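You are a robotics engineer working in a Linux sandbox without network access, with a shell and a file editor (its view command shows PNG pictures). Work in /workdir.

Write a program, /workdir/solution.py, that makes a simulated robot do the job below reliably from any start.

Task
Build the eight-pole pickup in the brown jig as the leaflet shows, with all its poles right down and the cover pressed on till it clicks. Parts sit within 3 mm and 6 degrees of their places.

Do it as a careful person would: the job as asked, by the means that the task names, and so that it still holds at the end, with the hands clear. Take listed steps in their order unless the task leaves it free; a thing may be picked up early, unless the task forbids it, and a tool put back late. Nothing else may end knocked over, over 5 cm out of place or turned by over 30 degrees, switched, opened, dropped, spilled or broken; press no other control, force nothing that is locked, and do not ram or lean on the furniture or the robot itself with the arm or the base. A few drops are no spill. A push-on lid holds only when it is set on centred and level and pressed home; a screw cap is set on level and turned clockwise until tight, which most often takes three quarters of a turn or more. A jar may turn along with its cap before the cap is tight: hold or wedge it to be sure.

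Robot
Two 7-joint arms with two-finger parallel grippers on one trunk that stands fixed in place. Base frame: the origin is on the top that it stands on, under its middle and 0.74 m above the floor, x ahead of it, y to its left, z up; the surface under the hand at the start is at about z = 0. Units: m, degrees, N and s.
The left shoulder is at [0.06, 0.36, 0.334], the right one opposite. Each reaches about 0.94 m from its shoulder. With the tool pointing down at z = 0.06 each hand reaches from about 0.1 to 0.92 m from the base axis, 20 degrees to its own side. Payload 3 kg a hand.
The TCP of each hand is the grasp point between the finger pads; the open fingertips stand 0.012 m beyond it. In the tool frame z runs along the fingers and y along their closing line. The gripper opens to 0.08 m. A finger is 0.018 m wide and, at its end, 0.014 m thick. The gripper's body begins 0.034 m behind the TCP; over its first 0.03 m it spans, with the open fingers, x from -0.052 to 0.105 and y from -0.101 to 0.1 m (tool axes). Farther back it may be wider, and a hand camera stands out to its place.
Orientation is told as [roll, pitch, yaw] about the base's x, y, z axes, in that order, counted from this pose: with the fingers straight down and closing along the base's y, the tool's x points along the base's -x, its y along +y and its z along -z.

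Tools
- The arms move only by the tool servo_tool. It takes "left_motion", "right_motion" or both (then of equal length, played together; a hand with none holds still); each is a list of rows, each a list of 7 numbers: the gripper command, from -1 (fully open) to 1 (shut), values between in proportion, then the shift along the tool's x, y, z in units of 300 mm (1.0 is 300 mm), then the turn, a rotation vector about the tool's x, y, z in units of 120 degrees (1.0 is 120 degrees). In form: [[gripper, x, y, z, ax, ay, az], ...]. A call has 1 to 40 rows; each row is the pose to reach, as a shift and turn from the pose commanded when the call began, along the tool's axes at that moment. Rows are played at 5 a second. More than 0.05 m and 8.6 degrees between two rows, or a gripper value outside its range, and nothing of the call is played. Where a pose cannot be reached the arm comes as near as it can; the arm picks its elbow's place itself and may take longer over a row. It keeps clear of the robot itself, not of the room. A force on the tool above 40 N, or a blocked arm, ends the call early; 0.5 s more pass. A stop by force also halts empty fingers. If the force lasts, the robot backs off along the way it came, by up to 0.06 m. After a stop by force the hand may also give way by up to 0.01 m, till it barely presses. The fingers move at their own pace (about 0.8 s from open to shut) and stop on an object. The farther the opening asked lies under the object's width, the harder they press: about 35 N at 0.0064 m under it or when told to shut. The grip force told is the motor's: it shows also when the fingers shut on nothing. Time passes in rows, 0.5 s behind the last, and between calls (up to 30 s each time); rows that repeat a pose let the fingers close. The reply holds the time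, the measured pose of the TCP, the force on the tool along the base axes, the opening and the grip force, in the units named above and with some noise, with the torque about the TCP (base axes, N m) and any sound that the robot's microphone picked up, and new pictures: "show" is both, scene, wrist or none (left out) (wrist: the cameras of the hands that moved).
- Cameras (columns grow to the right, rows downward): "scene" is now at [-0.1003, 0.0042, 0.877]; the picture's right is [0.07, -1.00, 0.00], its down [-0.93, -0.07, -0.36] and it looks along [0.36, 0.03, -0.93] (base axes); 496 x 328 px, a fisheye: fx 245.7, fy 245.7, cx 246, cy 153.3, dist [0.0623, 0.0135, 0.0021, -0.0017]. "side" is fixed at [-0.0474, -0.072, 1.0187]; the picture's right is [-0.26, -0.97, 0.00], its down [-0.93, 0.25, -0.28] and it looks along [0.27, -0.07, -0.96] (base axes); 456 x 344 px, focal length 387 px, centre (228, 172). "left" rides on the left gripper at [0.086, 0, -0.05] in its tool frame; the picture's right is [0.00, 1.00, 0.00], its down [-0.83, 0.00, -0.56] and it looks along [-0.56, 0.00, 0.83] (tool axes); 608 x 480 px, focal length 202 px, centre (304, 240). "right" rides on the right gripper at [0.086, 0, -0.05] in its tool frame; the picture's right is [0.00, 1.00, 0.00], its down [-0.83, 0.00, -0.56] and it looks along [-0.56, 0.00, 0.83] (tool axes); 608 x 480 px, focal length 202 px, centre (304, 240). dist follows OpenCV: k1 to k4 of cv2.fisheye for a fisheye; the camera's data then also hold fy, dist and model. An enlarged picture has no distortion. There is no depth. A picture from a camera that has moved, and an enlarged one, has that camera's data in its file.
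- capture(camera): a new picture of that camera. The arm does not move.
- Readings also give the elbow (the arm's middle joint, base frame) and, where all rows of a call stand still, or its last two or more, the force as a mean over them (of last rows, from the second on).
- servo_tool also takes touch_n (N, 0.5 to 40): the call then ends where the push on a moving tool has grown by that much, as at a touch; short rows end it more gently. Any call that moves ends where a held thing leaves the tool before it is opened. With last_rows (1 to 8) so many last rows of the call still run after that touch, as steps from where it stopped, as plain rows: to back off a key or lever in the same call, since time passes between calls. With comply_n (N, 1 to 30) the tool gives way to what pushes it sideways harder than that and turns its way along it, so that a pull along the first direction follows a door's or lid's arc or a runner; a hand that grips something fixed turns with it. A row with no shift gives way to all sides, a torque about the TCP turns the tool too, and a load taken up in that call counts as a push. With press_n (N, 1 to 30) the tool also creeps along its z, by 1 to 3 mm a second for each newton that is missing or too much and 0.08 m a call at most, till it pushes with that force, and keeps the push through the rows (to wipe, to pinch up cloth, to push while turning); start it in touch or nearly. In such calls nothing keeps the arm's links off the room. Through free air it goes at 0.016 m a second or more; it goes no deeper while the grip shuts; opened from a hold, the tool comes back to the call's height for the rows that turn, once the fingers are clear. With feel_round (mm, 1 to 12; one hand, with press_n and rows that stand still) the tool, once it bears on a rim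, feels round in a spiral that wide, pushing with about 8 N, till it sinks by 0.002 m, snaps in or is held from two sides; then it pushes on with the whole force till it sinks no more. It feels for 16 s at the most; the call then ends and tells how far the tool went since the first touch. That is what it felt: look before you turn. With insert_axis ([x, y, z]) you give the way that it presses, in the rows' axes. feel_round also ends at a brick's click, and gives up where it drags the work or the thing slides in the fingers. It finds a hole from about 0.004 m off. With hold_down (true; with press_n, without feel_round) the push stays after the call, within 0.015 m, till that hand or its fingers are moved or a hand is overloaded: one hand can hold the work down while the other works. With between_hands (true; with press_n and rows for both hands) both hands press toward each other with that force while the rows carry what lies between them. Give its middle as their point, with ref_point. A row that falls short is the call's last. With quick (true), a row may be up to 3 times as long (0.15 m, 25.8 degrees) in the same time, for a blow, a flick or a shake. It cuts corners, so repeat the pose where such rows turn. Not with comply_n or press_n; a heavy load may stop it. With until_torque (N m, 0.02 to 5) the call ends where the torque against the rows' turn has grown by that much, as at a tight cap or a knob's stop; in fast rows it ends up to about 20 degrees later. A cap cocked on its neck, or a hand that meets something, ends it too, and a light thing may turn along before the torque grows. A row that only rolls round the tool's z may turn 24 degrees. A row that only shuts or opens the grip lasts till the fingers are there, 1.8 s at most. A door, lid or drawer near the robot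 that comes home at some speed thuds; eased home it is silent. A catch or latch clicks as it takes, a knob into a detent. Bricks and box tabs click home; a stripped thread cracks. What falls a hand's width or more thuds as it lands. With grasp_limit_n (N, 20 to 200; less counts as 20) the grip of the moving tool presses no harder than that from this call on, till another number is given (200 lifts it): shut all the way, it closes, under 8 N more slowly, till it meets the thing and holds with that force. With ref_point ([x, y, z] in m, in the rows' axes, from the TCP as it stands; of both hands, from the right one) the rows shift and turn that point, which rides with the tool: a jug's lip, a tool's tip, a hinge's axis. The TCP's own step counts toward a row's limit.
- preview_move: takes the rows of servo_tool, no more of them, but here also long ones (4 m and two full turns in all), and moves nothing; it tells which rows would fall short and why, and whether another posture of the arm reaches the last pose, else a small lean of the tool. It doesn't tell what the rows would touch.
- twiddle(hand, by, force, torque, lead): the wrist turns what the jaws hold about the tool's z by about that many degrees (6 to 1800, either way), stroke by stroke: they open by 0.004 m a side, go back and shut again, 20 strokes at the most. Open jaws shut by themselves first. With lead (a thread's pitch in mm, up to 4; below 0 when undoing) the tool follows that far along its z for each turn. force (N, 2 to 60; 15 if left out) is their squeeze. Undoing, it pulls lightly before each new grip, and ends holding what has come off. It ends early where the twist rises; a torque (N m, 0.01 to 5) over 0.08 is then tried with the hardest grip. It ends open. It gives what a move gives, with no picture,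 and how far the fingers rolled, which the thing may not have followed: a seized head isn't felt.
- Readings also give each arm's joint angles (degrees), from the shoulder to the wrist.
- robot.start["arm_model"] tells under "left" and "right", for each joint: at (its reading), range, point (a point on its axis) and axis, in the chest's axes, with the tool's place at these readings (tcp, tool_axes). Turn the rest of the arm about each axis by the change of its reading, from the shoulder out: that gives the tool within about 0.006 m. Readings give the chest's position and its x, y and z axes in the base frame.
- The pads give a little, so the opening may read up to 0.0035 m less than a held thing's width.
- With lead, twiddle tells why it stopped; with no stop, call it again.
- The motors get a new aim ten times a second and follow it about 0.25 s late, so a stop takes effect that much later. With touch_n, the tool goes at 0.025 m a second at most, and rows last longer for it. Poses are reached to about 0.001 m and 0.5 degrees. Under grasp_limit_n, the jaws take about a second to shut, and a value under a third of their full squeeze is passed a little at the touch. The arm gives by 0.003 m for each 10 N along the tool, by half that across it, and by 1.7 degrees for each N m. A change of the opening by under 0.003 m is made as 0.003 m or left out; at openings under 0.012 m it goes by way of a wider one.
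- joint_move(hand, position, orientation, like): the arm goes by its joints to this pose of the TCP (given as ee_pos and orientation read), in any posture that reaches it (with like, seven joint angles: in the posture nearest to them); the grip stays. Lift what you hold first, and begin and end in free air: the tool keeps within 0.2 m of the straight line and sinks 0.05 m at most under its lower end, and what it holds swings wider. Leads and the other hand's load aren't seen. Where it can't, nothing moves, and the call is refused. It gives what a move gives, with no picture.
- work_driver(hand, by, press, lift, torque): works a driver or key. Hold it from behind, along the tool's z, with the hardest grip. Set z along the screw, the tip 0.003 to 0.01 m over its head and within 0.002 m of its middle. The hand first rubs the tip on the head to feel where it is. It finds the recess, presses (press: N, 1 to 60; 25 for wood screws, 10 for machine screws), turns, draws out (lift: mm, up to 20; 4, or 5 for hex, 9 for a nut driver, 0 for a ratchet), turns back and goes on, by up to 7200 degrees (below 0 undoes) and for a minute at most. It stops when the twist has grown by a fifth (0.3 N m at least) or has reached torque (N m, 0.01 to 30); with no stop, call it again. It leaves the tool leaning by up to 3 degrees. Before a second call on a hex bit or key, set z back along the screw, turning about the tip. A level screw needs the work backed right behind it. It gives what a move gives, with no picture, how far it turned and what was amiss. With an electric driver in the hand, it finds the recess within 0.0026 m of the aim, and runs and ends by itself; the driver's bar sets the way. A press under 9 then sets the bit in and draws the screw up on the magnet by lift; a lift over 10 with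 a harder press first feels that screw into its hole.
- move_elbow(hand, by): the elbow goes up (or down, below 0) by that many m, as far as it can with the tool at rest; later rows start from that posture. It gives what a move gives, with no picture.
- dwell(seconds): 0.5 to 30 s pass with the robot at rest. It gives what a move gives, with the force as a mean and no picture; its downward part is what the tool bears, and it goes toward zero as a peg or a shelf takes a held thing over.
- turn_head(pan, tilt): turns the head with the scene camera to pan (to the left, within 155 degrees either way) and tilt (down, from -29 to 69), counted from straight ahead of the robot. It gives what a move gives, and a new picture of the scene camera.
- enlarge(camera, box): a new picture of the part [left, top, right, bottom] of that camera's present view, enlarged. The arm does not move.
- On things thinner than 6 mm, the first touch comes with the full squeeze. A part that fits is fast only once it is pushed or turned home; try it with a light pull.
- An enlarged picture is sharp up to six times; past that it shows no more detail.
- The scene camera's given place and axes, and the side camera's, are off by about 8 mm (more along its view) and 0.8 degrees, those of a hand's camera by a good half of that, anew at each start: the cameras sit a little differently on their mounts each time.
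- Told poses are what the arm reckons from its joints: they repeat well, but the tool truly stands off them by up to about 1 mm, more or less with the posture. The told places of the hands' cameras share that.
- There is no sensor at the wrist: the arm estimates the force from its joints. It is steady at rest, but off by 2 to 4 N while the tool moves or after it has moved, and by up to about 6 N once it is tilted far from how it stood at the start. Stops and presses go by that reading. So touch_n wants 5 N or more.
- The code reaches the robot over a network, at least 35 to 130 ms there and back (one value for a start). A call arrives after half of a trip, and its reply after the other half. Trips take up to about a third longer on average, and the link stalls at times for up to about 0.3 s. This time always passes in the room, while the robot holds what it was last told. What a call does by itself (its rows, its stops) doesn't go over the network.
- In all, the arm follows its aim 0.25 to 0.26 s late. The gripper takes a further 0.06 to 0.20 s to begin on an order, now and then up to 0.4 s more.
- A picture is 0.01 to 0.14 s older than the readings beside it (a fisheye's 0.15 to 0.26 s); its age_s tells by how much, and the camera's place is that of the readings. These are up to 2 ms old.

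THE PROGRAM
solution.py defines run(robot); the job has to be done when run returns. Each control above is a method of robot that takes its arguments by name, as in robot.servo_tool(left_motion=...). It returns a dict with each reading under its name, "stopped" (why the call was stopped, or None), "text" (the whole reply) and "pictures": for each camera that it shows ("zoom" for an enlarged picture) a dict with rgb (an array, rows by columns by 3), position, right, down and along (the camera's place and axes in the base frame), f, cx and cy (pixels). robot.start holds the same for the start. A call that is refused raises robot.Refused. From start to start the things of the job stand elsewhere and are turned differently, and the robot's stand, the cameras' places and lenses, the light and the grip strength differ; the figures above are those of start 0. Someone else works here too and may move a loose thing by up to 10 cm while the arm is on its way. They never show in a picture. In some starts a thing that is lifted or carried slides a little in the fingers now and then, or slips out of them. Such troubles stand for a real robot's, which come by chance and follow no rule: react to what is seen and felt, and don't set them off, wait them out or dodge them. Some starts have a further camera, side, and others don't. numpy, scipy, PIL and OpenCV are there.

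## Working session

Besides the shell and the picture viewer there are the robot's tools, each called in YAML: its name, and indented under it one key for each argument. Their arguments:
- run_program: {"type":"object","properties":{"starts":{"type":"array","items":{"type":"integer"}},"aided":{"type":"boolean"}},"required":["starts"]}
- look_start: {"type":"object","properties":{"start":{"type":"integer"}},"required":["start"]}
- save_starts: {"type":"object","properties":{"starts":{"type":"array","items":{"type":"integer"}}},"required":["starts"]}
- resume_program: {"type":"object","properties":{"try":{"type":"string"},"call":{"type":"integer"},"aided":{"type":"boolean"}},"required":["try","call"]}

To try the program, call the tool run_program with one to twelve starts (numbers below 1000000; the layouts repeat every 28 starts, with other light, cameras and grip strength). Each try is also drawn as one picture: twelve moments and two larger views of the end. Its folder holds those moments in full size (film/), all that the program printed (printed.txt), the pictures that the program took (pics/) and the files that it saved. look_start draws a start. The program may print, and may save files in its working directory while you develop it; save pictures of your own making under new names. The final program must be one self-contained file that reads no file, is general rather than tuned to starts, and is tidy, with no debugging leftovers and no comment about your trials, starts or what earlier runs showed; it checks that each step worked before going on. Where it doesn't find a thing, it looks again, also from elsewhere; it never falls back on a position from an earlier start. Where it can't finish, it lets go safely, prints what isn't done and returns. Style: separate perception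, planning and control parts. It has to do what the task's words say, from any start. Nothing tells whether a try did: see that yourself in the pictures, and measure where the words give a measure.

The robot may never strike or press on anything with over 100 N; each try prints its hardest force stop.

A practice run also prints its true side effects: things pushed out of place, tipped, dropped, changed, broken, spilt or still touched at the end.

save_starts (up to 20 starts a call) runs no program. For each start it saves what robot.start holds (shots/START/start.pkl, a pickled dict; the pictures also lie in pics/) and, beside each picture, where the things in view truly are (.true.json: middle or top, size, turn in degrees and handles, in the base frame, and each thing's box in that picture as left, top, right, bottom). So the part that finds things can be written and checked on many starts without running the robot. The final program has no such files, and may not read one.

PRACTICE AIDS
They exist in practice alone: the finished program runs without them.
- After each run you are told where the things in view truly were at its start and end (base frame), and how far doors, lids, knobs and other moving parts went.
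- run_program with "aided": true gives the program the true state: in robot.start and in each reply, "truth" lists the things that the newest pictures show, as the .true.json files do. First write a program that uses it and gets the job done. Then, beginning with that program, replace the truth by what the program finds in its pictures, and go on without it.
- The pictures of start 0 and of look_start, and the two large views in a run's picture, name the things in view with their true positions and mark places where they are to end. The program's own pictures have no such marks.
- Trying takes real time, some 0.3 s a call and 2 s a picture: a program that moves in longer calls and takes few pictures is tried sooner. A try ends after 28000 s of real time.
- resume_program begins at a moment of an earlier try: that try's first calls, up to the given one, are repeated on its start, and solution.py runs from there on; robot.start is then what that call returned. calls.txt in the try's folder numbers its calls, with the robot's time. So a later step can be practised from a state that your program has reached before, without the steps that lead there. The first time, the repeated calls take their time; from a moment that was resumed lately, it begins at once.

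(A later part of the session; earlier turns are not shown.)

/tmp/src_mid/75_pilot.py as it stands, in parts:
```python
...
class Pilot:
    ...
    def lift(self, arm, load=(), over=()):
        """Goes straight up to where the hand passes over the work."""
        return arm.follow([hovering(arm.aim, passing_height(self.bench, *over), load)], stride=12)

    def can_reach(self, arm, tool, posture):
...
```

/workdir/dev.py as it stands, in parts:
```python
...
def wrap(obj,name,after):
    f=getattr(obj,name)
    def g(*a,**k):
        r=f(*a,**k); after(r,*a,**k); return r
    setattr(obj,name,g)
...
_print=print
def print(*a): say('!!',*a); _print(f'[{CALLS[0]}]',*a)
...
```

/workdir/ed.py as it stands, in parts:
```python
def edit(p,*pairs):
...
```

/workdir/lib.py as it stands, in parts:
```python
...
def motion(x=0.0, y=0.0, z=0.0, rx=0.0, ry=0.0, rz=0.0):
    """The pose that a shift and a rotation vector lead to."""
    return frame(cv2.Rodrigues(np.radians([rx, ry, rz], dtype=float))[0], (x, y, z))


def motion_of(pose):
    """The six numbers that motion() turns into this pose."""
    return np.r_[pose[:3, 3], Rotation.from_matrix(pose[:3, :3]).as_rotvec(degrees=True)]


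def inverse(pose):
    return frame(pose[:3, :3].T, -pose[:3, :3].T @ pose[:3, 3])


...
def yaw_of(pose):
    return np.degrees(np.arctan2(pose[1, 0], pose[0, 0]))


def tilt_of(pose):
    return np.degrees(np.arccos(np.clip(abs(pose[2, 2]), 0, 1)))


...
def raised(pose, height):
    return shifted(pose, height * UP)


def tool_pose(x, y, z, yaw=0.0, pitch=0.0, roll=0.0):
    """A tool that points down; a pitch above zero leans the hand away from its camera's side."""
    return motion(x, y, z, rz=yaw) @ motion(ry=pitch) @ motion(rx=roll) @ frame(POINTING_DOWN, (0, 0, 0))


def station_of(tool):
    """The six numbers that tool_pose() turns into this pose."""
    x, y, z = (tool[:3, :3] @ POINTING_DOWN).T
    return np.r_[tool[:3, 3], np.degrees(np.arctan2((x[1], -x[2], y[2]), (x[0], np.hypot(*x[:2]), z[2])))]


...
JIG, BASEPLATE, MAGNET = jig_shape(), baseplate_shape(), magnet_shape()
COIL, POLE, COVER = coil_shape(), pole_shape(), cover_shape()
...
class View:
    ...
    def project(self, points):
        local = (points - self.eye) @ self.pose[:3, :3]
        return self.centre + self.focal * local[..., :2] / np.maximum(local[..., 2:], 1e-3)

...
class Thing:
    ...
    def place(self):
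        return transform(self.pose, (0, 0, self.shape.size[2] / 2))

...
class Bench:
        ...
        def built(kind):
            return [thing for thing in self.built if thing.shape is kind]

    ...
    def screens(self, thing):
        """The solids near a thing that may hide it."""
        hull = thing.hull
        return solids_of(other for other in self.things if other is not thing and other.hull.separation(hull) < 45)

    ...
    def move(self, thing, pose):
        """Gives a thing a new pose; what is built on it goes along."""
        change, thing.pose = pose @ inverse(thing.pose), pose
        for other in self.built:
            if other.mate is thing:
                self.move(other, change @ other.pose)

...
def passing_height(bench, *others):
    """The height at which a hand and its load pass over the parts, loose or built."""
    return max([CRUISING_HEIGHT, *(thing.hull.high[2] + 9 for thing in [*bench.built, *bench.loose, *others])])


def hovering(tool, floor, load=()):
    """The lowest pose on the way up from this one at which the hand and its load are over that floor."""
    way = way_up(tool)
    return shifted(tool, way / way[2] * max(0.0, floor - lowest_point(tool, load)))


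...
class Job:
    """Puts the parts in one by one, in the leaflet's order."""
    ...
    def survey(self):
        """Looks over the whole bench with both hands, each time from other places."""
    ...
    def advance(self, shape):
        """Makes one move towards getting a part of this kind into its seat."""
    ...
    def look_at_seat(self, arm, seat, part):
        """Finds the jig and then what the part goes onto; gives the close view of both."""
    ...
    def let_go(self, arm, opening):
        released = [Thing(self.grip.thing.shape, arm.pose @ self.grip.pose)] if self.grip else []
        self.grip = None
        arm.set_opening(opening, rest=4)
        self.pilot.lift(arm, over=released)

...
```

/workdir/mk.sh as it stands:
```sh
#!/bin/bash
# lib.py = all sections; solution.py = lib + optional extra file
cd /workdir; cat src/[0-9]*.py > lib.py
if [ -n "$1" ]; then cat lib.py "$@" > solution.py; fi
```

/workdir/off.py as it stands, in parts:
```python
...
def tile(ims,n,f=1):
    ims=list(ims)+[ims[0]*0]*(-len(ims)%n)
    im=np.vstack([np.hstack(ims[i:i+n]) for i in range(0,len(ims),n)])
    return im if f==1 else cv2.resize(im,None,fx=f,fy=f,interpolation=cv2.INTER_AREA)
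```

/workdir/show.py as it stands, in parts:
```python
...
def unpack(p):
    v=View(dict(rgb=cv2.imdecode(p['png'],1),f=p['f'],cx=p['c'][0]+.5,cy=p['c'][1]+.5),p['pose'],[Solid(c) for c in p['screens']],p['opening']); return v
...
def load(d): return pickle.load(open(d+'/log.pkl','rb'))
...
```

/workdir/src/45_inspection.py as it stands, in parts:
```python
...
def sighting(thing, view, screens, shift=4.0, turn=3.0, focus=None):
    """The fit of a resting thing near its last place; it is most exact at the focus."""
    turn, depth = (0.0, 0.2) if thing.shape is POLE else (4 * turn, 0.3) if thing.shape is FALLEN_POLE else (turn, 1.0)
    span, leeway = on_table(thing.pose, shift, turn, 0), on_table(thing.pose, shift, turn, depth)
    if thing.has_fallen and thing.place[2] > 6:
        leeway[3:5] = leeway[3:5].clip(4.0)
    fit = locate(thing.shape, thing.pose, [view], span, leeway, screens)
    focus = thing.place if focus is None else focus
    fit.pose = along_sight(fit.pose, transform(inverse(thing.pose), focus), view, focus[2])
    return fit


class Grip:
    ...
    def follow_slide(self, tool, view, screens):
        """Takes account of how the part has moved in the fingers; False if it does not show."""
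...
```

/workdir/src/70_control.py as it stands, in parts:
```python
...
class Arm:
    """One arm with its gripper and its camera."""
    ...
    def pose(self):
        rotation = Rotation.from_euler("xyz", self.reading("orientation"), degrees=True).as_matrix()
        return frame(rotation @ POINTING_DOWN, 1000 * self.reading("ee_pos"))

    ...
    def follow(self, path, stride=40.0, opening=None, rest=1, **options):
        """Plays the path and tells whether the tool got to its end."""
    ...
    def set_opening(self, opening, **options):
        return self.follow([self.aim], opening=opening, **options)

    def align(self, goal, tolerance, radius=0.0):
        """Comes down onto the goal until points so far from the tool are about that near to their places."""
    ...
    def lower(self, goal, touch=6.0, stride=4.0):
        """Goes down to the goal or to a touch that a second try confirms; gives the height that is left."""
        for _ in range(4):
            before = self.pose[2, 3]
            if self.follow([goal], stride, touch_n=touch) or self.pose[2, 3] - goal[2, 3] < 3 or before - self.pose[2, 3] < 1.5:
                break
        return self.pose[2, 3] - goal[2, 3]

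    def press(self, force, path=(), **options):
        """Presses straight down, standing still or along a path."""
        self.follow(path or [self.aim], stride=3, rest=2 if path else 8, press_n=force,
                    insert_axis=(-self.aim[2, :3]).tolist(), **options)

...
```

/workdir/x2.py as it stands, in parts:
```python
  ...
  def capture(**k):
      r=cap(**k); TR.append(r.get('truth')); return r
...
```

```bash
cd /workdir && ls runs/022_start22 | head; sed -n '533,539p;545,548p' runs/022_start22/calls.txt | cut -c1-400; for d in runs/020_start{2,19,3} runs/022_start{14,23}; do echo $d; n=$(grep -n "MOVE cover" $d/trace.txt | tail -1 | cut -d: -f1); tail -n +$n $d/trace.txt | grep -A9 "fit cover" | tail -n 10 | sed 's/  */ /g' | cut -c1-150; done
```

```text
calls.txt
film
film.png
log.pkl
pics
printed.txt
solution.py
trace.txt
533 624.2 s servo_tool
534 626.6 s servo_tool
535 629.0 s servo_tool
536 631.4 s servo_tool
537 634.6 s servo_tool
538 636.0 s servo_tool
539 636.1 s preview_move
545 652.3 s servo_tool
546 654.7 s servo_tool
547 655.9 s servo_tool
548 657.8 s servo_tool
runs/020_start2
[429] seated_fit cover sup 0.75 n 233 moved [-1.83 -0.13 -0.05 0.45 0.12 0.46] f 434
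[429] SITS cover True rel [ 1.85 0.13 -0. ]
[430] SHORT 7 [ 280. -100. 330. -0. 0.] row 5, 6, 7 (row 5: joint 2, 7 at its end (1 is at the shoulder); short by 0.021 m and 120.0 degrees; another 
[431] SHORT 11 [ 280. -100. 330. -0. 0.] row 7, 8, 9, 10, 11 (row 7: joint 2, 7 at its end (1 is at the shoulder); short by 0.015 m and 124.0 degrees;
[432] l jump t=611 [ 326. -363. 80. 109. 18.] True q [ 54. 53. 18. 84. -13. 28. -176.] dq 2 w 58.2 
[433] l jump t=613 [ 327. -319. 162. 171. 3.] True q [ 51. 39. 20. 95. -12. 36. -115.] dq 2 w 58.2 
[434] l jump t=616 [ 320. -256. 233. -126. -6.] True q [ 52. 23. 17. 105. -7. 44. -56.] dq 0 w 58.2 
[435] l jump t=618 [ 304. -181. 290. -64. -4.] True q [ 50. 8. 16. 116. -2. 52. 4.] dq 0 w 58.2 
[436] l jump t=620 [ 280. -100. 330. -0. -0.] True q [ 49. -6. 15. 126. 2. 60. 63.] dq 0 w 58.2 
[438] l follow t=621 [ 280.4 -100.2 329.8 -0. 0. ] err [ 0.4 -0.2 -0.2] F [ 0.3 -0.8 1.7] w 58.2 
runs/020_start19
[339] l follow t=358 [ 325.3 -195.9 38.5 -89.9 -0.2] err [0.3 0.51 5.3 ] F [ 3.1 -0.8 2.9] w 50.5 {'touch_n': 6.0} NO stopped in row 2 (left hand): th
[340] l follow t=360 [ 325.2 -195.8 38.5 -89.9 -0.2] err [0.2 0.61 5.3 ] F [ 1.8 -1.3 2.7] w 50.5 {'touch_n': 6.0} NO stopped in row 2 (left hand): th
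[340] ENTER cover True lift 0.0 off [0.2 0.61 1.3 ]
[341] l follow t=362 [ 325.5 -196.1 38.1 -89.8 -0.3] err [ 0.3 -0.3 -0.4] F [ 0.4 6.2 19.9] w 50.5 {'press_n': 20.0} 
[342] HEARD snap
--
[346] seated_fit cover sup 0.67 n 256 moved [-1.41 -0.2 0.44 -0.11 0.2 0.17] f 522
[346] SITS cover True rel [-0.79 -0.17 -0. ]
[348] l follow t=372 [ 280.3 -100. 330.7 -0.3 -0.2] err [0.3 0. 0.7] F [-0.6 -1.2 -0.2] w 58.5 
[348] !! The pickup is built.
runs/020_start3
[413] l follow t=485 [ 324.3 -296.1 58.7 -89.8 -0.1] err [-0.07 0.03 -0.21] F [0.4 1.7 1. ] w 50.7 
[414] l follow t=487 [ 324.8 -296. 38. -89.8 -0.1] err [0.43 0.13 5.09] F [-0.3 1.7 1.2] w 50.7 {'touch_n': 6.0} NO stopped in row 8 (left hand): the 
[415] l follow t=488 [ 324.8 -296. 38. -89.8 -0.1] err [0.43 0.13 5.09] F [-0.3 1.3 1.8] w 50.7 {'touch_n': 6.0} NO stopped in row 3 (left hand): the 
[415] ENTER cover True lift 0.0 off [0.43 0.13 1.09]
[416] l follow t=491 [ 325.2 -296.4 37.6 -89.8 0. ] err [ 0.4 -0.4 -0.4] F [-4.6 11.8 21.2] w 50.7 {'press_n': 20.0} 
--
[421] seated_fit cover sup 0.61 n 253 moved [-1.43 0.65 0.26 -0.14 0.12 0.21] f 435
[421] SITS cover True rel [-1.05 0.63 -0. ]
[423] l follow t=502 [ 279.7 -100.4 330.9 0. -0.1] err [-0.3 -0.4 0.9] F [ 0.1 0.8 -0.4] w 58.8 
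[423] !! The pickup is built.
runs/022_start14
[583] fit cover sup 0.70 n 272 moved [ 0.03 -0.01 -0.02 -0.03 -0.02 -0.03] f 428
[584] l follow t=785 [ 325.2 -394. 60.9 90.4 9.9 0.1] err [-0.5 -0.2 0.06] F [-0.4 0. 0.2] w 50.6 {'stops so far': '1, the hardest at 40 N'}
[585] l follow t=786 [ 325.3 -394.1 61.3 89.9 9.9 0.1] err [-0.4 -0.3 0.46] F [-0.4 0.1 -0.1] w 50.6 {'stops so far': '1, the hardest at 40 N'}
[586] l follow t=787 [ 325.3 -394. 61.1 89.9 9.9 0.1] err [-0.4 -0.2 0.26] F [-0.1 0.5 -0.6] w 50.6 {'stops so far': '1, the hardest at 40 N'}
[587] l follow t=788 [ 325.3 -394. 61.2 89.9 9.9 0.1] err [-0.4 -0.2 0.36] F [ 0.1 -0.1 0.6] w 50.6 {'stops so far': '1, the hardest at 40 N'}
[588] l follow t=790 [ 324.6 -394.4 61.2 89.9 9.9 0.1] err [-1.1 -0.6 0.36] F [-0.4 0.8 -0.4] w 50.6 {'stops so far': '1, the hardest at 40 N'}
[589] l follow t=791 [ 325.3 -394.1 61.6 89.9 9.9 0.1] err [-0.4 -0.3 0.76] F [ 0.3 0.9 -1.2] w 50.6 {'stops so far': '1, the hardest at 40 N'}
[590] l follow t=792 [ 325.2 -394.2 61.3 89.9 9.9 0.1] err [-0.5 -0.4 0.46] F [-0.5 -0.4 -0.3] w 50.6 {'stops so far': '1, the hardest at 40 N'}
[591] l follow t=793 [ 325.2 -394.2 61.2 89.9 9.9 0.1] err [-0.5 -0.4 0.36] F [-1.4 0.6 -0.3] w 50.6 {'stops so far': '1, the hardest at 40 N'}
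[592] l follow t=794 [ 325.1 -394.5 51.5 89.9 9.9 0.1] err [-0.6 -0.7 16.66] F [-0.5 -0.4 0.9] w 50.6 {'touch_n': 6.0} NO stopped in row 5 (left hand)
runs/022_start23
[385] fit cover sup 0.67 n 272 moved [ 0.05 -0.01 -0.05 -0. -0.01 0. ] f 424
[386] l follow t=430 [ 324.4 -194.6 59.7 -90.2 0.3 -1.2] err [0.09 0.23 0.07] F [-0.4 -2. -0.1] w 50.8 
[387] l follow t=432 [ 324.7 -195.4 38.2 -90.3 0.3 -1.1] err [ 0.39 -0.57 4.57] F [-0.4 -0.7 2.2] w 50.8 {'touch_n': 6.0} NO stopped in row 8 (left ha
[388] l follow t=434 [ 324.7 -195.4 38. -90.2 0.1 -0.9] err [ 0.39 -0.57 4.37] F [-0.6 -1.1 1.8] w 50.8 {'touch_n': 6.0} NO stopped in row 3 (left han
[388] ENTER cover True lift 0.0 off [ 0.39 -0.57 0.37]
[389] HEARD snap
[389] l follow t=436 [ 324.8 -195. 36.4 -90.2 0.1 -0.6] err [ 0.1 0.4 -1.6] F [-4.8 9.2 20. ] w 50.8 {'press_n': 20.0} {'heard': 'snap'}
[390] l follow t=439 [ 324.7 -194.8 36.6 -90.2 0.1 -0.5] err [-0.1 0.2 0.2] F [ 0.4 -1.5 -0.4] w 58.8 
[391] l follow t=440 [ 324.7 -195.1 54. -90.2 0.2 -1. ] err [-0.37 -0.1 -8.14] F [ 1.1 -1.4 0.4] w 58.8 NO 
[391] !! The pickup is built.
```

```bash
cd /workdir && for d in runs/018_start* runs/020_start* runs/022_start{14,23}; do n=$(grep -n "ENTER cover" $d/trace.txt | head -1 | cut -d: -f1); [ -z "$n" ] && continue; echo $d; tail -n +$((n-2)) $d/trace.txt | head -9 | grep -E "follow|ENTER" | sed 's/  */ /g; s/l follow t=[0-9]*//; s/stopped in row.*//; s/{.stops so.*//' | cut -c1-130; done | head -110
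```

```text
runs/018_start13
[356]  [ 324.5 -196. 38.3 -90.6 -0. ] err [0.33 0.03 5.31] F [-1.7 0.3 3.3] w 50.6 {'touch_n': 6.0} NO 
[357]  [ 324.5 -196. 38.3 -90.6 -0.1] err [0.33 0.03 5.31] F [-0.8 -0.6 3.4] w 50.6 {'touch_n': 6.0} NO 
[357] ENTER cover True lift 0.0 off [0.33 0.03 1.31]
[358]  [ 324.7 -196.2 38. -90.6 -0.1] err [ 0.2 -0.2 -0.3] F [-2.7 4.7 20. ] w 50.6 {'press_n': 20.0} 
[359]  [ 324.5 -195.5 36.7 -90.5 -0.1] err [-0.2 0.7 -1.3] F [-3.7 9.7 23.8] w 50.6 {'press_n': 26.0} {'heard': 'snap'}
[360]  [ 324.3 -195.3 36.8 -90.6 -0.1] err [-0.2 0.2 0.1] F [ 0.3 -1.8 2. ] w 58.8 
[361]  [ 324.3 -196.4 51.2 -90.6 -0.1] err [-0.2 -0.9 -9.57] F [-0.4 0.5 0.7] w 58.8 NO 
runs/018_start15
[414]  [ 325.1 -196. 38.4 -89.9 -0.1] err [-0.12 -0.07 5.1 ] F [-0.1 -0.4 0.8] w 50.8 {'touch_n': 6.0} NO 
[415]  [ 325.2 -196. 38.4 -89.9 -0.1] err [-0.02 -0.07 5.1 ] F [0.8 0.3 1.7] w 50.8 {'touch_n': 6.0} NO 
[415] ENTER cover True lift 0.0 off [-0.02 -0.07 1.1 ]
[416]  [ 325.6 -196.4 37.9 -89.9 -0.1] err [ 0.4 -0.4 -0.5] F [-3.7 7.9 19.3] w 50.8 {'press_n': 20.0} 
[417]  [ 325.4 -195.9 36.7 -89.9 -0.1] err [-0.2 0.5 -1.2] F [-5.2 11.9 25.3] w 50.8 {'press_n': 26.0} {'heard': 'snap'}
[418]  [ 325.3 -195.7 36.8 -89.9 -0.1] err [-0.1 0.2 0.1] F [-0.5 0. -0.1] w 58.9 
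[419]  [ 325.2 -195.9 49.5 -89.9 -0.1] err [ -0.2 0. -11.27] F [-0.2 -0.6 0.3] w 58.9 NO 
runs/018_start17
[375]  [ 324.2 -195.5 38.2 -90.7 -0.1] err [-0.58 -0.46 5.1 ] F [ 2.3 0.1 -0.1] w 50.6 {'touch_n': 6.0} NO 
[376]  [ 324.5 -195.6 38.2 -90.7 -0.1] err [-0.28 -0.56 5.1 ] F [ 1.4 1.6 -1.3] w 50.6 {'touch_n': 6.0} NO 
[376] ENTER cover True lift 0.0 off [-0.28 -0.56 1.1 ]
[377]  [ 324.6 -195.2 36.8 -90.5 -0.1] err [ 0.1 0.4 -1.4] F [-4.2 11.9 18.9] w 50.6 {'press_n': 20.0} {'heard': 'snap'}
[378]  [ 324.5 -194.9 36.9 -90.6 -0.1] err [-0.1 0.3 0.1] F [ 0.3 2. -1.5] w 58.6 
[379]  [ 324.8 -195.6 51.4 -90.6 -0.1] err [ 0.2 -0.4 -9.4] F [ 0.4 2.1 -0.9] w 58.6 NO 
runs/018_start18
[320]  [ 324.5 -192.9 42.4 -90.4 -0.3] err [0.14 0.04 5.52] F [-0.4 0.2 1.8] w 50.2 {'touch_n': 6.0} NO 
[321]  [ 324.5 -192.8 42.5 -90.4 -0.3] err [0.14 0.14 5.62] F [-0.5 0.7 1.1] w 50.2 {'touch_n': 6.0} NO 
[321] ENTER cover True lift 0.0 off [0.14 0.14 1.62]
[322]  [ 324.6 -192.5 40.7 -90.4 -0.2] err [ 0.1 0.3 -1.8] F [-5.3 10.2 19.3] w 50.2 {'press_n': 20.0} {'heard': 'snap'}
[323]  [ 324.5 -192.4 40.8 -90.4 -0.2] err [-0.1 0.1 0.1] F [ 0.7 -0.3 -0.8] w 58.2 
[324]  [ 325.2 -192.8 53.1 -90.4 -0.2] err [ 0.6 -0.3 -7.83] F [ 1.1 -0.1 -0.5] w 58.2 NO 
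runs/018_start20
[367]  [ 326. -195.2 38.5 -90.2 -0.1] err [ 0.27 -0.37 5.1 ] F [ 0.6 -1.1 1.5] w 50.7 {'touch_n': 6.0} NO 
[368]  [ 326.1 -195.3 38.5 -90.2 -0.1] err [ 0.37 -0.47 5.1 ] F [ 0. -0.3 1.7] w 50.7 {'touch_n': 6.0} NO 
[368] ENTER cover True lift 0.0 off [ 0.37 -0.47 1.1 ]
[369]  [ 326. -196. 38.1 -90.2 -0.1] err [-0.1 -0.7 -0.4] F [-3.1 6. 20.1] w 50.7 {'press_n': 20.0} 
[370]  [ 325.8 -195.5 37. -90.2 -0.1] err [-0.2 0.5 -1.1] F [-5.5 10.5 26.1] w 50.7 {'press_n': 26.0} {'heard': 'snap'}
[371]  [ 325.7 -195.4 37.1 -90.2 -0.1] err [-0.1 0.1 0.1] F [ 0.6 -1.5 0.2] w 58.5 
[372]  [ 325.7 -195.2 50.3 -90.2 -0.1] err [ -0.1 0.3 -10.42] F [ 0.2 -1.9 0.1] w 58.5 NO 
runs/020_start19
[339]  [ 325.3 -195.9 38.5 -89.9 -0.2] err [0.3 0.51 5.3 ] F [ 3.1 -0.8 2.9] w 50.5 {'touch_n': 6.0} NO 
[340]  [ 325.2 -195.8 38.5 -89.9 -0.2] err [0.2 0.61 5.3 ] F [ 1.8 -1.3 2.7] w 50.5 {'touch_n': 6.0} NO 
[340] ENTER cover True lift 0.0 off [0.2 0.61 1.3 ]
[341]  [ 325.5 -196.1 38.1 -89.8 -0.3] err [ 0.3 -0.3 -0.4] F [ 0.4 6.2 19.9] w 50.5 {'press_n': 20.0} 
[342]  [ 325.6 -195.4 37.1 -89.8 -0.3] err [ 0.1 0.7 -1. ] F [-3.1 14.4 25.5] w 50.5 {'press_n': 26.0} {'heard': 'snap'}
[343]  [ 324.8 -195.2 37.2 -90. -0.3] err [-0.8 0.2 0.1] F [ 2. -2.4 1. ] w 58.5 
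[344]  [ 325.1 -196.3 49.8 -90. -0.3] err [ -0.5 -0.9 -11. ] F [2.6 0.2 1.2] w 58.5 NO 
runs/020_start2
[423]  [ 323.8 -374.2 45.5 89.8 20. ] err [-0.27 -0.73 4.98] F [0.7 0.2 1.3] w 50.1 {'touch_n': 6.0} NO 
[424]  [ 324.2 -374.4 45.5 89.8 20. ] err [ 0.13 -0.93 4.98] F [0.4 0.7 1.8] w 50.1 {'touch_n': 6.0} NO 
[424] ENTER cover True lift 0.0 off [ 0.13 -0.93 0.98]
[425]  [ 324.7 -375.9 44. 89.7 20.5] err [ 0.5 -1.5 -1.5] F [-3.1 5.6 20.3] w 50.1 {'press_n': 20.0} {'heard': 'snap'}
[426]  [ 324.9 -375.5 44.3 89.7 20.1] err [0.2 0.4 0.3] F [ 0.9 -1.3 0.7] w 58.2 
[427]  [ 324.1 -374.4 51.3 89.7 20.1] err [ -0.6 1.5 -11.88] F [ 1.5 -0.5 1.5] w 58.2 NO 
runs/020_start24
[317]  [ 325.5 -193.8 37.4 -90.3 -0.2] err [-0.45 0.29 4.89] F [ 0. 2.6 -0.8] w 50.7 {'touch_n': 6.0} NO 
[318]  [ 325.4 -194.1 37.4 -90.3 -0.1] err [-0.55 -0.01 4.89] F [0.5 1.7 2. ] w 50.7 {'touch_n': 6.0} NO 
[318] ENTER cover True lift 0.0 off [-0.55 -0.01 0.89]
[319]  [ 326.4 -195.1 37.2 -90.3 -0.3] err [ 1. -1. -0.2] F [-2.3 5.9 19.6] w 50.7 {'press_n': 20.0} 
[320]  [ 326.3 -195.1 36.3 -90.3 -0.2] err [-0.1 0. -0.9] F [-4.5 10.3 25.5] w 50.7 {'press_n': 26.0} {'heard': 'snap'}
[321]  [ 326.1 -195. 36.4 -90.3 -0.1] err [-0.2 0.1 0.1] F [-0.4 1.8 1. ] w 58.5 
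[322]  [ 325.8 -194.4 49.4 -90.3 -0.1] err [ -0.5 0.7 -11.39] F [ 0.4 1.5 -1.2] w 58.5 NO 
runs/020_start26
[346]  [ 325.1 -196. 38.6 -89.7 0.2] err [0.39 0.21 5.5 ] F [-1.4 0.7 1. ] w 50.7 {'touch_n': 6.0} NO 
[347]  [ 325.1 -196. 38.5 -89.8 0.1] err [0.39 0.21 5.4 ] F [-0.5 1.4 1.3] w 50.7 {'touch_n': 6.0} NO 
[347] ENTER cover True lift 0.0 off [0.39 0.21 1.4 ]
[348]  [ 325.4 -196.2 38.2 -89.9 0.1] err [ 0.3 -0.2 -0.3] F [-2.1 8. 17.9] w 50.7 {'press_n': 20.0} 
[349]  [ 325.3 -195.7 37.2 -89.9 0.1] err [-0.1 0.5 -1. ] F [-5.2 14.9 26.2] w 50.7 {'press_n': 26.0} {'heard': 'snap'}
[350]  [ 325. -195.6 37.3 -89.9 0.1] err [-0.3 0.1 0.1] F [ 0.5 -0.3 -0.1] w 58.7 
[351]  [ 325.1 -196.1 49.3 -89.9 -0.1] err [ -0.2 -0.4 -11.42] F [-1.4 0. -1.6] w 58.7 NO 
runs/020_start3
[414]  [ 324.8 -296. 38. -89.8 -0.1] err [0.43 0.13 5.09] F [-0.3 1.7 1.2] w 50.7 {'touch_n': 6.0} NO 
[415]  [ 324.8 -296. 38. -89.8 -0.1] err [0.43 0.13 5.09] F [-0.3 1.3 1.8] w 50.7 {'touch_n': 6.0} NO 
[415] ENTER cover True lift 0.0 off [0.43 0.13 1.09]
[416]  [ 325.2 -296.4 37.6 -89.8 0. ] err [ 0.4 -0.4 -0.4] F [-4.6 11.8 21.2] w 50.7 {'press_n': 20.0} 
[417]  [ 325. -295.7 36.5 -89.8 -0.1] err [-0.2 0.7 -1.1] F [-6.2 15. 27.2] w 50.7 {'press_n': 26.0} {'heard': 'snap'}
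[418]  [ 325. -295.4 36.6 -89.9 -0.1] err [0. 0.3 0.1] F [0.4 1.1 0.4] w 58.8 
[419]  [ 325. -295.8 47.7 -89.9 -0.1] err [ 0. -0.1 -13.04] F [ 0.1 1.6 -1. ] w 58.8 NO 
runs/022_start14
[593]  [ 325.1 -394.9 51.1 89.9 9.9 0.1] err [-0.6 -1.1 16.26] F [-0.2 0.1 -1.6] w 50.6 {'touch_n': 6.0} NO 
[594]  [ 323.6 -394. 39.7 90.7 10.3 -0.5] err [ -1.5 0.9 -11.4] F [ 1.2 -0.6 -0.7] w 50.6 {'press_n': 10.0, 'feel_round': 3} NO 
[594] ENTER cover True lift 0.0 off [-2.1 -0.2 0.86]
[595]  [ 323.9 -395.3 39.3 90.7 10.4 -0.5] err [ 0.3 -1.3 -0.4] F [-0.1 5.4 20.4] w 50.6 {'press_n': 20.0} 
[596]  [ 324.2 -395.7 38.1 90.7 10.6 -0.3] err [ 0.3 -0.4 -1.2] F [-1.7 7.4 25.8] w 50.6 {'press_n': 26.0} {'heard': 'snap', 'stop
[597]  [ 324.1 -395.5 38.2 90.7 10.6 -0.2] err [-0.1 0.2 0.1] F [ 0.1 0.2 -0.5] w 58.7 
[598]  [ 322.7 -394.5 47.1 90.6 10.3 -0.6] err [ -1.37 1.2 -15.62] F [ 0.1 0.5 -1.6] w 58.7 NO 
runs/022_start23
[387]  [ 324.7 -195.4 38.2 -90.3 0.3 -1.1] err [ 0.39 -0.57 4.57] F [-0.4 -0.7 2.2] w 50.8 {'touch_n': 6.0} NO 
[388]  [ 324.7 -195.4 38. -90.2 0.1 -0.9] err [ 0.39 -0.57 4.37] F [-0.6 -1.1 1.8] w 50.8 {'touch_n': 6.0} NO 
[388] ENTER cover True lift 0.0 off [ 0.39 -0.57 0.37]
[389]  [ 324.8 -195. 36.4 -90.2 0.1 -0.6] err [ 0.1 0.4 -1.6] F [-4.8 9.2 20. ] w 50.8 {'press_n': 20.0} {'heard': 'snap'}
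[390]  [ 324.7 -194.8 36.6 -90.2 0.1 -0.5] err [-0.1 0.2 0.2] F [ 0.4 -1.5 -0.4] w 58.8 
[391]  [ 324.7 -195.1 54. -90.2 0.2 -1. ] err [-0.37 -0.1 -8.14] F [ 1.1 -1.4 0.4] w 58.8 NO 
[393]  [280.5 -99.6 330.4 0. 0.2 0. ] err [0.5 0.4 0.4] F [ 0.1 -1.3 -0.6] w 58.8 
```

```bash
cd /workdir && cat > /tmp/v1.py <<'EOF'
from show import *
ims=[]
for d,c in (('runs/022_start22',509),('runs/022_start25',None)):
    L=load(d); S=[e for e in L if e['tag']=='survey'][-1]
    for k in (0,2):
        v=unpack(S['close'][k]); p=v.project(np.array([324.,-195,37])).astype(int)
        ims.append(cv2.resize(v.rgb[max(p[1]-130,0):p[1]+130,max(p[0]-165,0):p[0]+165,::-1],(608,480),interpolation=cv2.INTER_CUBIC))
    E=[e for e in L if e['tag']=='sighting' and e['shape']=='jig']
    ims.append(unpack(E[-1]['views'][0]).rgb[:,:,::-1])
cv2.imwrite('v/a.png',off.tile(ims,3))
EOF
./py /tmp/v1.py
```

```text
(no output)
```

View /workdir/v/a.png

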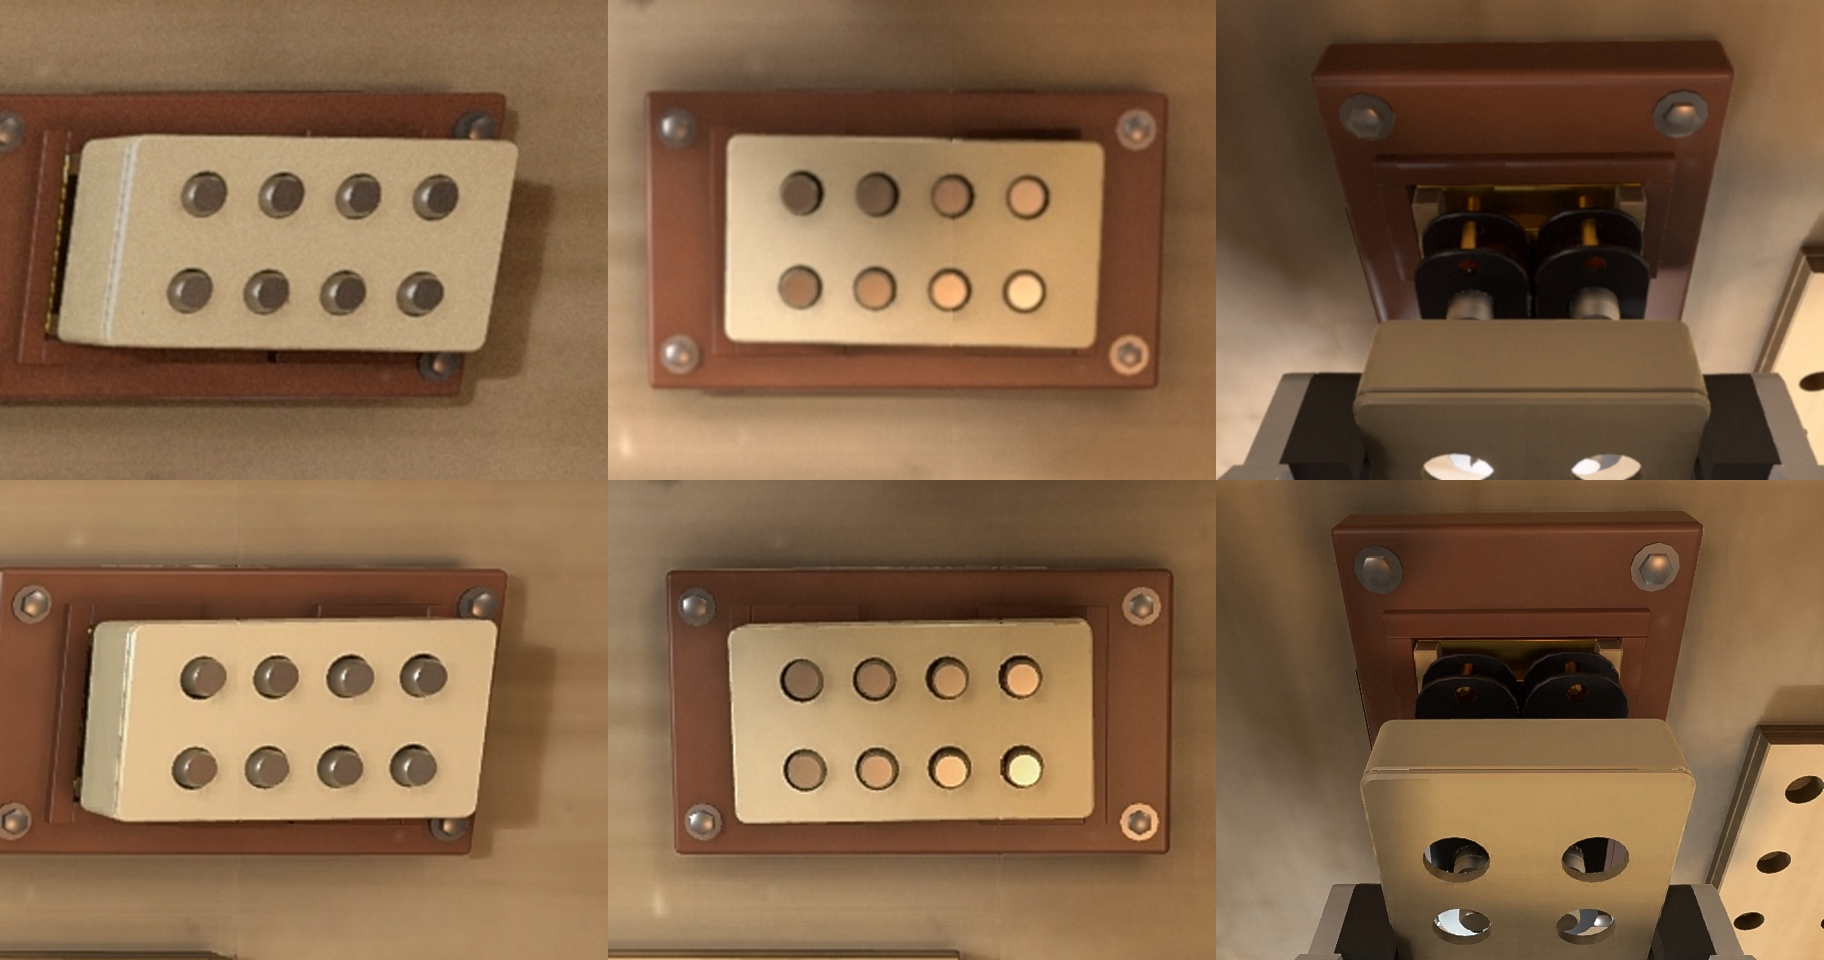

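```bash
cd /workdir && cat > x4.py <<'EOF'

def run(robot):
    st=pickle.load(open('/workdir/shots/22/start.pkl','rb')) if 'arm_model' not in robot.start else robot.start
    robot.start={**st,**robot.start}
    arm=Arm(robot,'left')
    def truth(tag):
        T={}
        for cam in ('left','scene'):
            for t in robot.capture(camera=cam).get('truth') or []:
                if t['name'].split()[0] in ('steel','brass','flat','wound','cream'): T[t['name'],tuple(t['centre'])]=t
        _print(tag,station_of(arm.pose).round(1),arm.force,arm.heard_click)
        for t in T.values():
            if tag=='start' or t['name'].split()[0] in ('cream','brass'): _print('   ',{k:v for k,v in t.items() if k in ('name','centre','yaw','tilt','foot_top_z')})
    arm.asked_opening=58.
    arm.follow([raised(arm.aim,30)]); arm.follow([raised(arm.aim,20)])
    truth('start')
    arm.set_opening(0.,rest=4)
    for y in (-195,-195-40,-195+40):
        arm.follow([tool_pose(324.5,y,65,-90)])
        arm.lower(tool_pose(324.5,y,45,-90))
        arm.press(30.); _print('pressed',y,arm.pose[:3,3],arm.force,arm.heard_click)
        arm.follow([raised(arm.aim,30)]); truth('after')
        if arm.heard_click: break
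EOF
./mk.sh dev.py x4.py
```

```text
(no output)
```

resume_program:
  try: "runs/022_start22"
  call: 537
  aided: true

```text
start 22: the program ran to its end; ended at 666 s after 26 calls; force stops 0; side effects: none; picture: runs/023_start22/film.png
truly, at the start (base frame, m): brass baseplate middle [0.16, -0.07, 0.009], turned 153.0 degrees; flat ceramic magnet middle [0.151, -0.254, 0.003], turned -139.0 degrees; wound copper coil middle [0.227, -0.313, 0.006], turned 101.0 degrees; wound copper coil middle [0.444, -0.115, 0.006], turned -72.0 degrees; steel pole piece middle [0.324, -0.296, 0.012], turned 44.0 degrees; steel pole piece middle [0.382, -0.205, 0.005], turned -73.0 degrees; cream pickup cover middle [0.326, -0.089, 0.008], turned -13.0 degrees; pickup leaflet middle [0.595, -0.11, 0.133], turned -91.0 degrees; carton leaflet middle [0.504, -0.72, 0.133], turned -90.0 degrees; boxed tuner set middle [0.3, -0.575, 0.017], turned -90.0 degrees; boxed pickup middle [0.225, -0.46, 0.018], turned 0.0 degrees; boxed knob set middle [0.3, -0.7, 0.015], turned -90.0 degrees; brown shipping carton left top flap middle [0.2, -0.6, 0.008], turned to 0.0 degrees (shut 90.0, open 0.0); boxed bridge middle [0.3, -0.82, 0.014], turned -90.0 degrees
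truly, at the end (base frame, m): brass baseplate middle [0.325, -0.196, 0.023], turned -90.0 degrees; flat ceramic magnet middle [0.326, -0.195, 0.019], turned -90.0 degrees; wound copper coil middle [0.337, -0.195, 0.028], turned 90.0 degrees; wound copper coil middle [0.313, -0.196, 0.028], turned -90.0 degrees; steel pole piece middle [0.253, -0.053, 0.012], turned 129.0 degrees; steel pole piece middle [0.214, -0.159, 0.012], turned 44.0 degrees; steel pole piece middle [0.147, -0.276, 0.005], turned -141.0 degrees; steel pole piece middle [0.382, -0.205, 0.005], turned -73.0 degrees; cream pickup cover middle [0.302, -0.218, 0.033], turned -70.0 degrees; pickup leaflet middle [0.595, -0.11, 0.133], turned -91.0 degrees; boxed pickup middle [0.225, -0.46, 0.018], turned 0.0 degrees; teal guitar body middle [0.346, 0.221, 0.035], turned -90.0 degrees; boxed tuner set middle [0.3, -0.575, 0.017], turned -90.0 degrees; brown shipping carton back top flap middle [0.204, -0.78, 0.011], turned to 0.0 degrees (shut 90.0, open 0.0); boxed bridge middle [0.3, -0.82, 0.014], turned -90.0 degrees; boxed knob set middle [0.3, -0.7, 0.015], turned -90.0 degrees
truly, parts that move: brown shipping carton left top flap turns from 90 (shut) to 0 (open) degrees: 0 at the start, 0 to 0 on the way, 0 at the end; brown shipping carton back wall turns from 90 (shut) to 0 (open) degrees: 178 at the start, 178 to 178 on the way, 178 at the end; brown shipping carton left bottom flap turns from 90 (shut) to 0 (open) degrees: 0 at the start, 0 to 0 on the way, 0 at the end; brown shipping carton front bottom flap turns from 90 (shut) to 0 (open) degrees: 0 at the start, 0 to 0 on the way, 0 at the end; brown shipping carton back top flap turns from 90 (shut) to 0 (open) degrees: 0 at the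 start, 0 to 0 on the way, 0 at the end; brown shipping carton left wall turns from 90 (shut) to 0 (open) degrees: 2 at the start, 2 to 2 on the way, 2 at the end
[-1.7  0.5 -1. ] False
    {'name': 'brass baseplate', 'centre': [0.326, -0.196, 0.023], 'yaw': -90.0, 'tilt': 0, 'foot_top_z': [0.014, 0.032]}
    {'name': 'flat ceramic magnet', 'centre': [0.326, -0.196, 0.019], 'yaw': -90.0, 'tilt': 0, 'foot_top_z': [0.016, 0.022]}
    {'name': 'wound copper coil', 'centre': [0.338, -0.196, 0.028], 'yaw': 90.0, 'tilt': 0, 'foot_top_z': [0.022, 0.034]}
    {'name': 'wound copper coil', 'centre': [0.314, -0.196, 0.028], 'yaw': -90.0, 'tilt': 0, 'foot_top_z': [0.022, 0.034]}
    {'name': 'steel pole piece', 'centre': [0.253, -0.053, 0.012], 'yaw': 129.0, 'tilt': 0, 'foot_top_z': [0.0, 0.024]}
    {'name': 'steel pole piece', 'centre': [0.214, -0.159, 0.012], 'yaw': 44.0, 'tilt': 0, 'foot_top_z': [0.0, 0.024]}
    {'name': 'steel pole piece', 'centre': [0.314, -0.206, 0.028], 'yaw': 43.0, 'tilt': 0, 'foot_top_z': [0.016, 0.04]}
    {'name': 'steel pole piece', 'centre': [0.147, -0.276, 0.005], 'yaw': -141.0, 'tilt': 90, 'foot_top_z': [-0.002, 0.012]}
    {'name': 'steel pole piece', 'centre': [0.284, -0.324, 0.012], 'yaw': 162.0, 'tilt': 0, 'foot_top_z': [0.0, 0.024]}
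    {'name': 'steel pole piece', 'centre': [0.382, -0.205, 0.005], 'yaw': -73.0, 'tilt': 90, 'foot_top_z': [-0.001, 0.01]}
    {'name': 'cream pickup cover', 'centre': [0.314, -0.207, 0.038], 'yaw': -90.0, 'tilt': 23, 'foot_top_z': [0.014, 0.063]}
pressed -195 [ 325.4 -196.5   61.3] [-4.8  9.2 30. ] False
after [ 324.6 -194.7   77.8  -90.     0.1    0.2] [-0.8  0.6  0.4] False
    {'name': 'brass baseplate', 'centre': [0.326, -0.196, 0.023], 'yaw': -90.0, 'tilt': 0, 'foot_top_z': [0.014, 0.032]}
    {'name': 'cream pickup cover', 'centre': [0.305, -0.215, 0.036], 'yaw': -81.0, 'tilt': 22, 'foot_top_z': [0.014, 0.057]}
pressed -235 [ 324.9 -238.    60. ] [-5.8  5.7 29.4] False
after [ 324.8 -235.3   74.9  -89.9    0.3   -0.2] [-1.3  2.1 -0.4] False
    {'name': 'brass baseplate', 'centre': [0.326, -0.195, 0.023], 'yaw': -90.0, 'tilt': 0, 'foot_top_z': [0.014, 0.032]}
    {'name': 'cream pickup cover', 'centre': [0.304, -0.215, 0.035], 'yaw': -80.0, 'tilt': 22, 'foot_top_z': [0.014, 0.057]}
pressed -155 [ 325.3 -156.    46. ] [-6.  10.6 28.6] False
after [ 324.1 -155.2   63.2  -90.    -0.     0. ] [-0.2  0.1  0. ] False
    {'name': 'brass baseplate', 'centre': [0.325, -0.196, 0.023], 'yaw': -90.0, 'tilt': 0, 'foot_top_z': [0.014, 0.032]}
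    {'name': 'cream pickup cover', 'centre': [0.302, -0.218, 0.033], 'yaw': -70.0, 'tilt': 23, 'foot_top_z': [0.014, 0.053]}
```

```bash
cd /workdir && cat > /tmp/e1.py <<'EOF'
from ed import edit
edit('45_inspection.py','    if thing.has_fallen and thing.place[2] > 6:','    if tilt_of(thing.pose) > 2.5 and thing.place[2] > 6:')
edit('75_pilot.py','''        """Goes straight up to where the hand passes over the work."""
        return arm.follow([hovering(arm.aim, passing_height(self.bench, *over), load)], stride=12)
''','''        """Goes up to where the hand passes over the work; after a hard press the first try falls short."""
        goal = hovering(arm.aim, passing_height(self.bench, *over), load)
        return arm.follow([goal], stride=12) or not arm.reply["stopped"] and arm.follow([goal], stride=12)
''')
EOF
PYTHONPATH=/workdir python3 /tmp/e1.py
cat > x4.py <<'EOF'

def run(robot):
    for n in ('servo_tool','joint_move','capture','enlarge','preview_move','dwell','move_elbow'):
        wrap(robot,n,lambda r,*a,**k: CALLS.__setitem__(0,CALLS[0]+1))
    job=Job(robot); b=job.bench
    try:
        job.survey()
        for _ in range(6):
            if b.built: break
            try: job.advance(BASEPLATE)
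            except Setback as s: job.survey()
        key=int(round(b.built[0].pose[1,3]))
        mode=MODES[min(MODES,key=lambda k:abs(k-robot.start['left_joint angles'][0]*10-robot.start['right_joint angles'][0]))]
        def insert(arm,move):
            seat,grip=move.seat,job.grip; thing=grip.thing; turn=motion(rz=yaw_of(inverse(seat.pose)@move.goal))
            _print('mode',mode,'hold',station_of(move.hold).round())
            for share in (1,.8,.6,.45,.3,.15,0):
                view=job.look_at_seat(arm,seat,thing); grip.follow_slide(arm.pose,view,b.screens(thing))
                tool=seat.pose@turn@motion(*(share*np.array(mode)))@inverse(grip.pose)
                arm.align(raised(tool,4),0.25,45); arm.lower(raised(tool,-4)); z0=arm.pose[2,3]-tool[2,3]
                for f in (20.,29.):
                    arm.press(f)
                    if arm.heard_click: break
                _print(share,'rel',motion_of(inverse(seat.pose@turn)@arm.pose@grip.pose),'z0',round(z0,2),'F',arm.force,arm.heard_click)
                if arm.heard_click: break
                job.pilot.lift(arm,grip.load); thing.pose=arm.pose@grip.pose
            job.let_go(arm,60.); raise SystemError
        job.insert=insert
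        for _ in range(6):
            try: job.advance(COVER)
            except Setback as s: _print(s); job.survey()
    except SystemError: pass
    except Exception: print(traceback.format_exc()[-900:])
    finally: open('trace.txt','w').write('\n'.join(TXT)+'\n')
EOF
./py - <<'EOF'
import pickle
M={}
for s,m in zip((19,24,26,20,13,17),((2.5,0,0,0,0,0),(0,2.2,0,0,0,0),(0,0,0,0,0,3.),(-2.5,0,0,0,0,0),(0,0,0,0,0,-3.),(0,0,0,0,0,0))):
    st=pickle.load(open(f'/workdir/shots/{s}/start.pkl','rb')); M[round(st['left_joint angles'][0]*10+st['right_joint angles'][0],1)]=m
open('/workdir/x4.py','a').write(f'MODES={M}\n'); print(M)
EOF
./mk.sh dev.py x4.py
```

```text
{294.1: (2.5, 0, 0, 0, 0, 0), 268.8: (0, 2.2, 0, 0, 0, 0), 238.2: (0, 0, 0, 0, 0, 3.0), 355.9: (-2.5, 0, 0, 0, 0, 0), 389.2: (0, 0, 0, 0, 0, -3.0), 282.6: (0, 0, 0, 0, 0, 0)}
```

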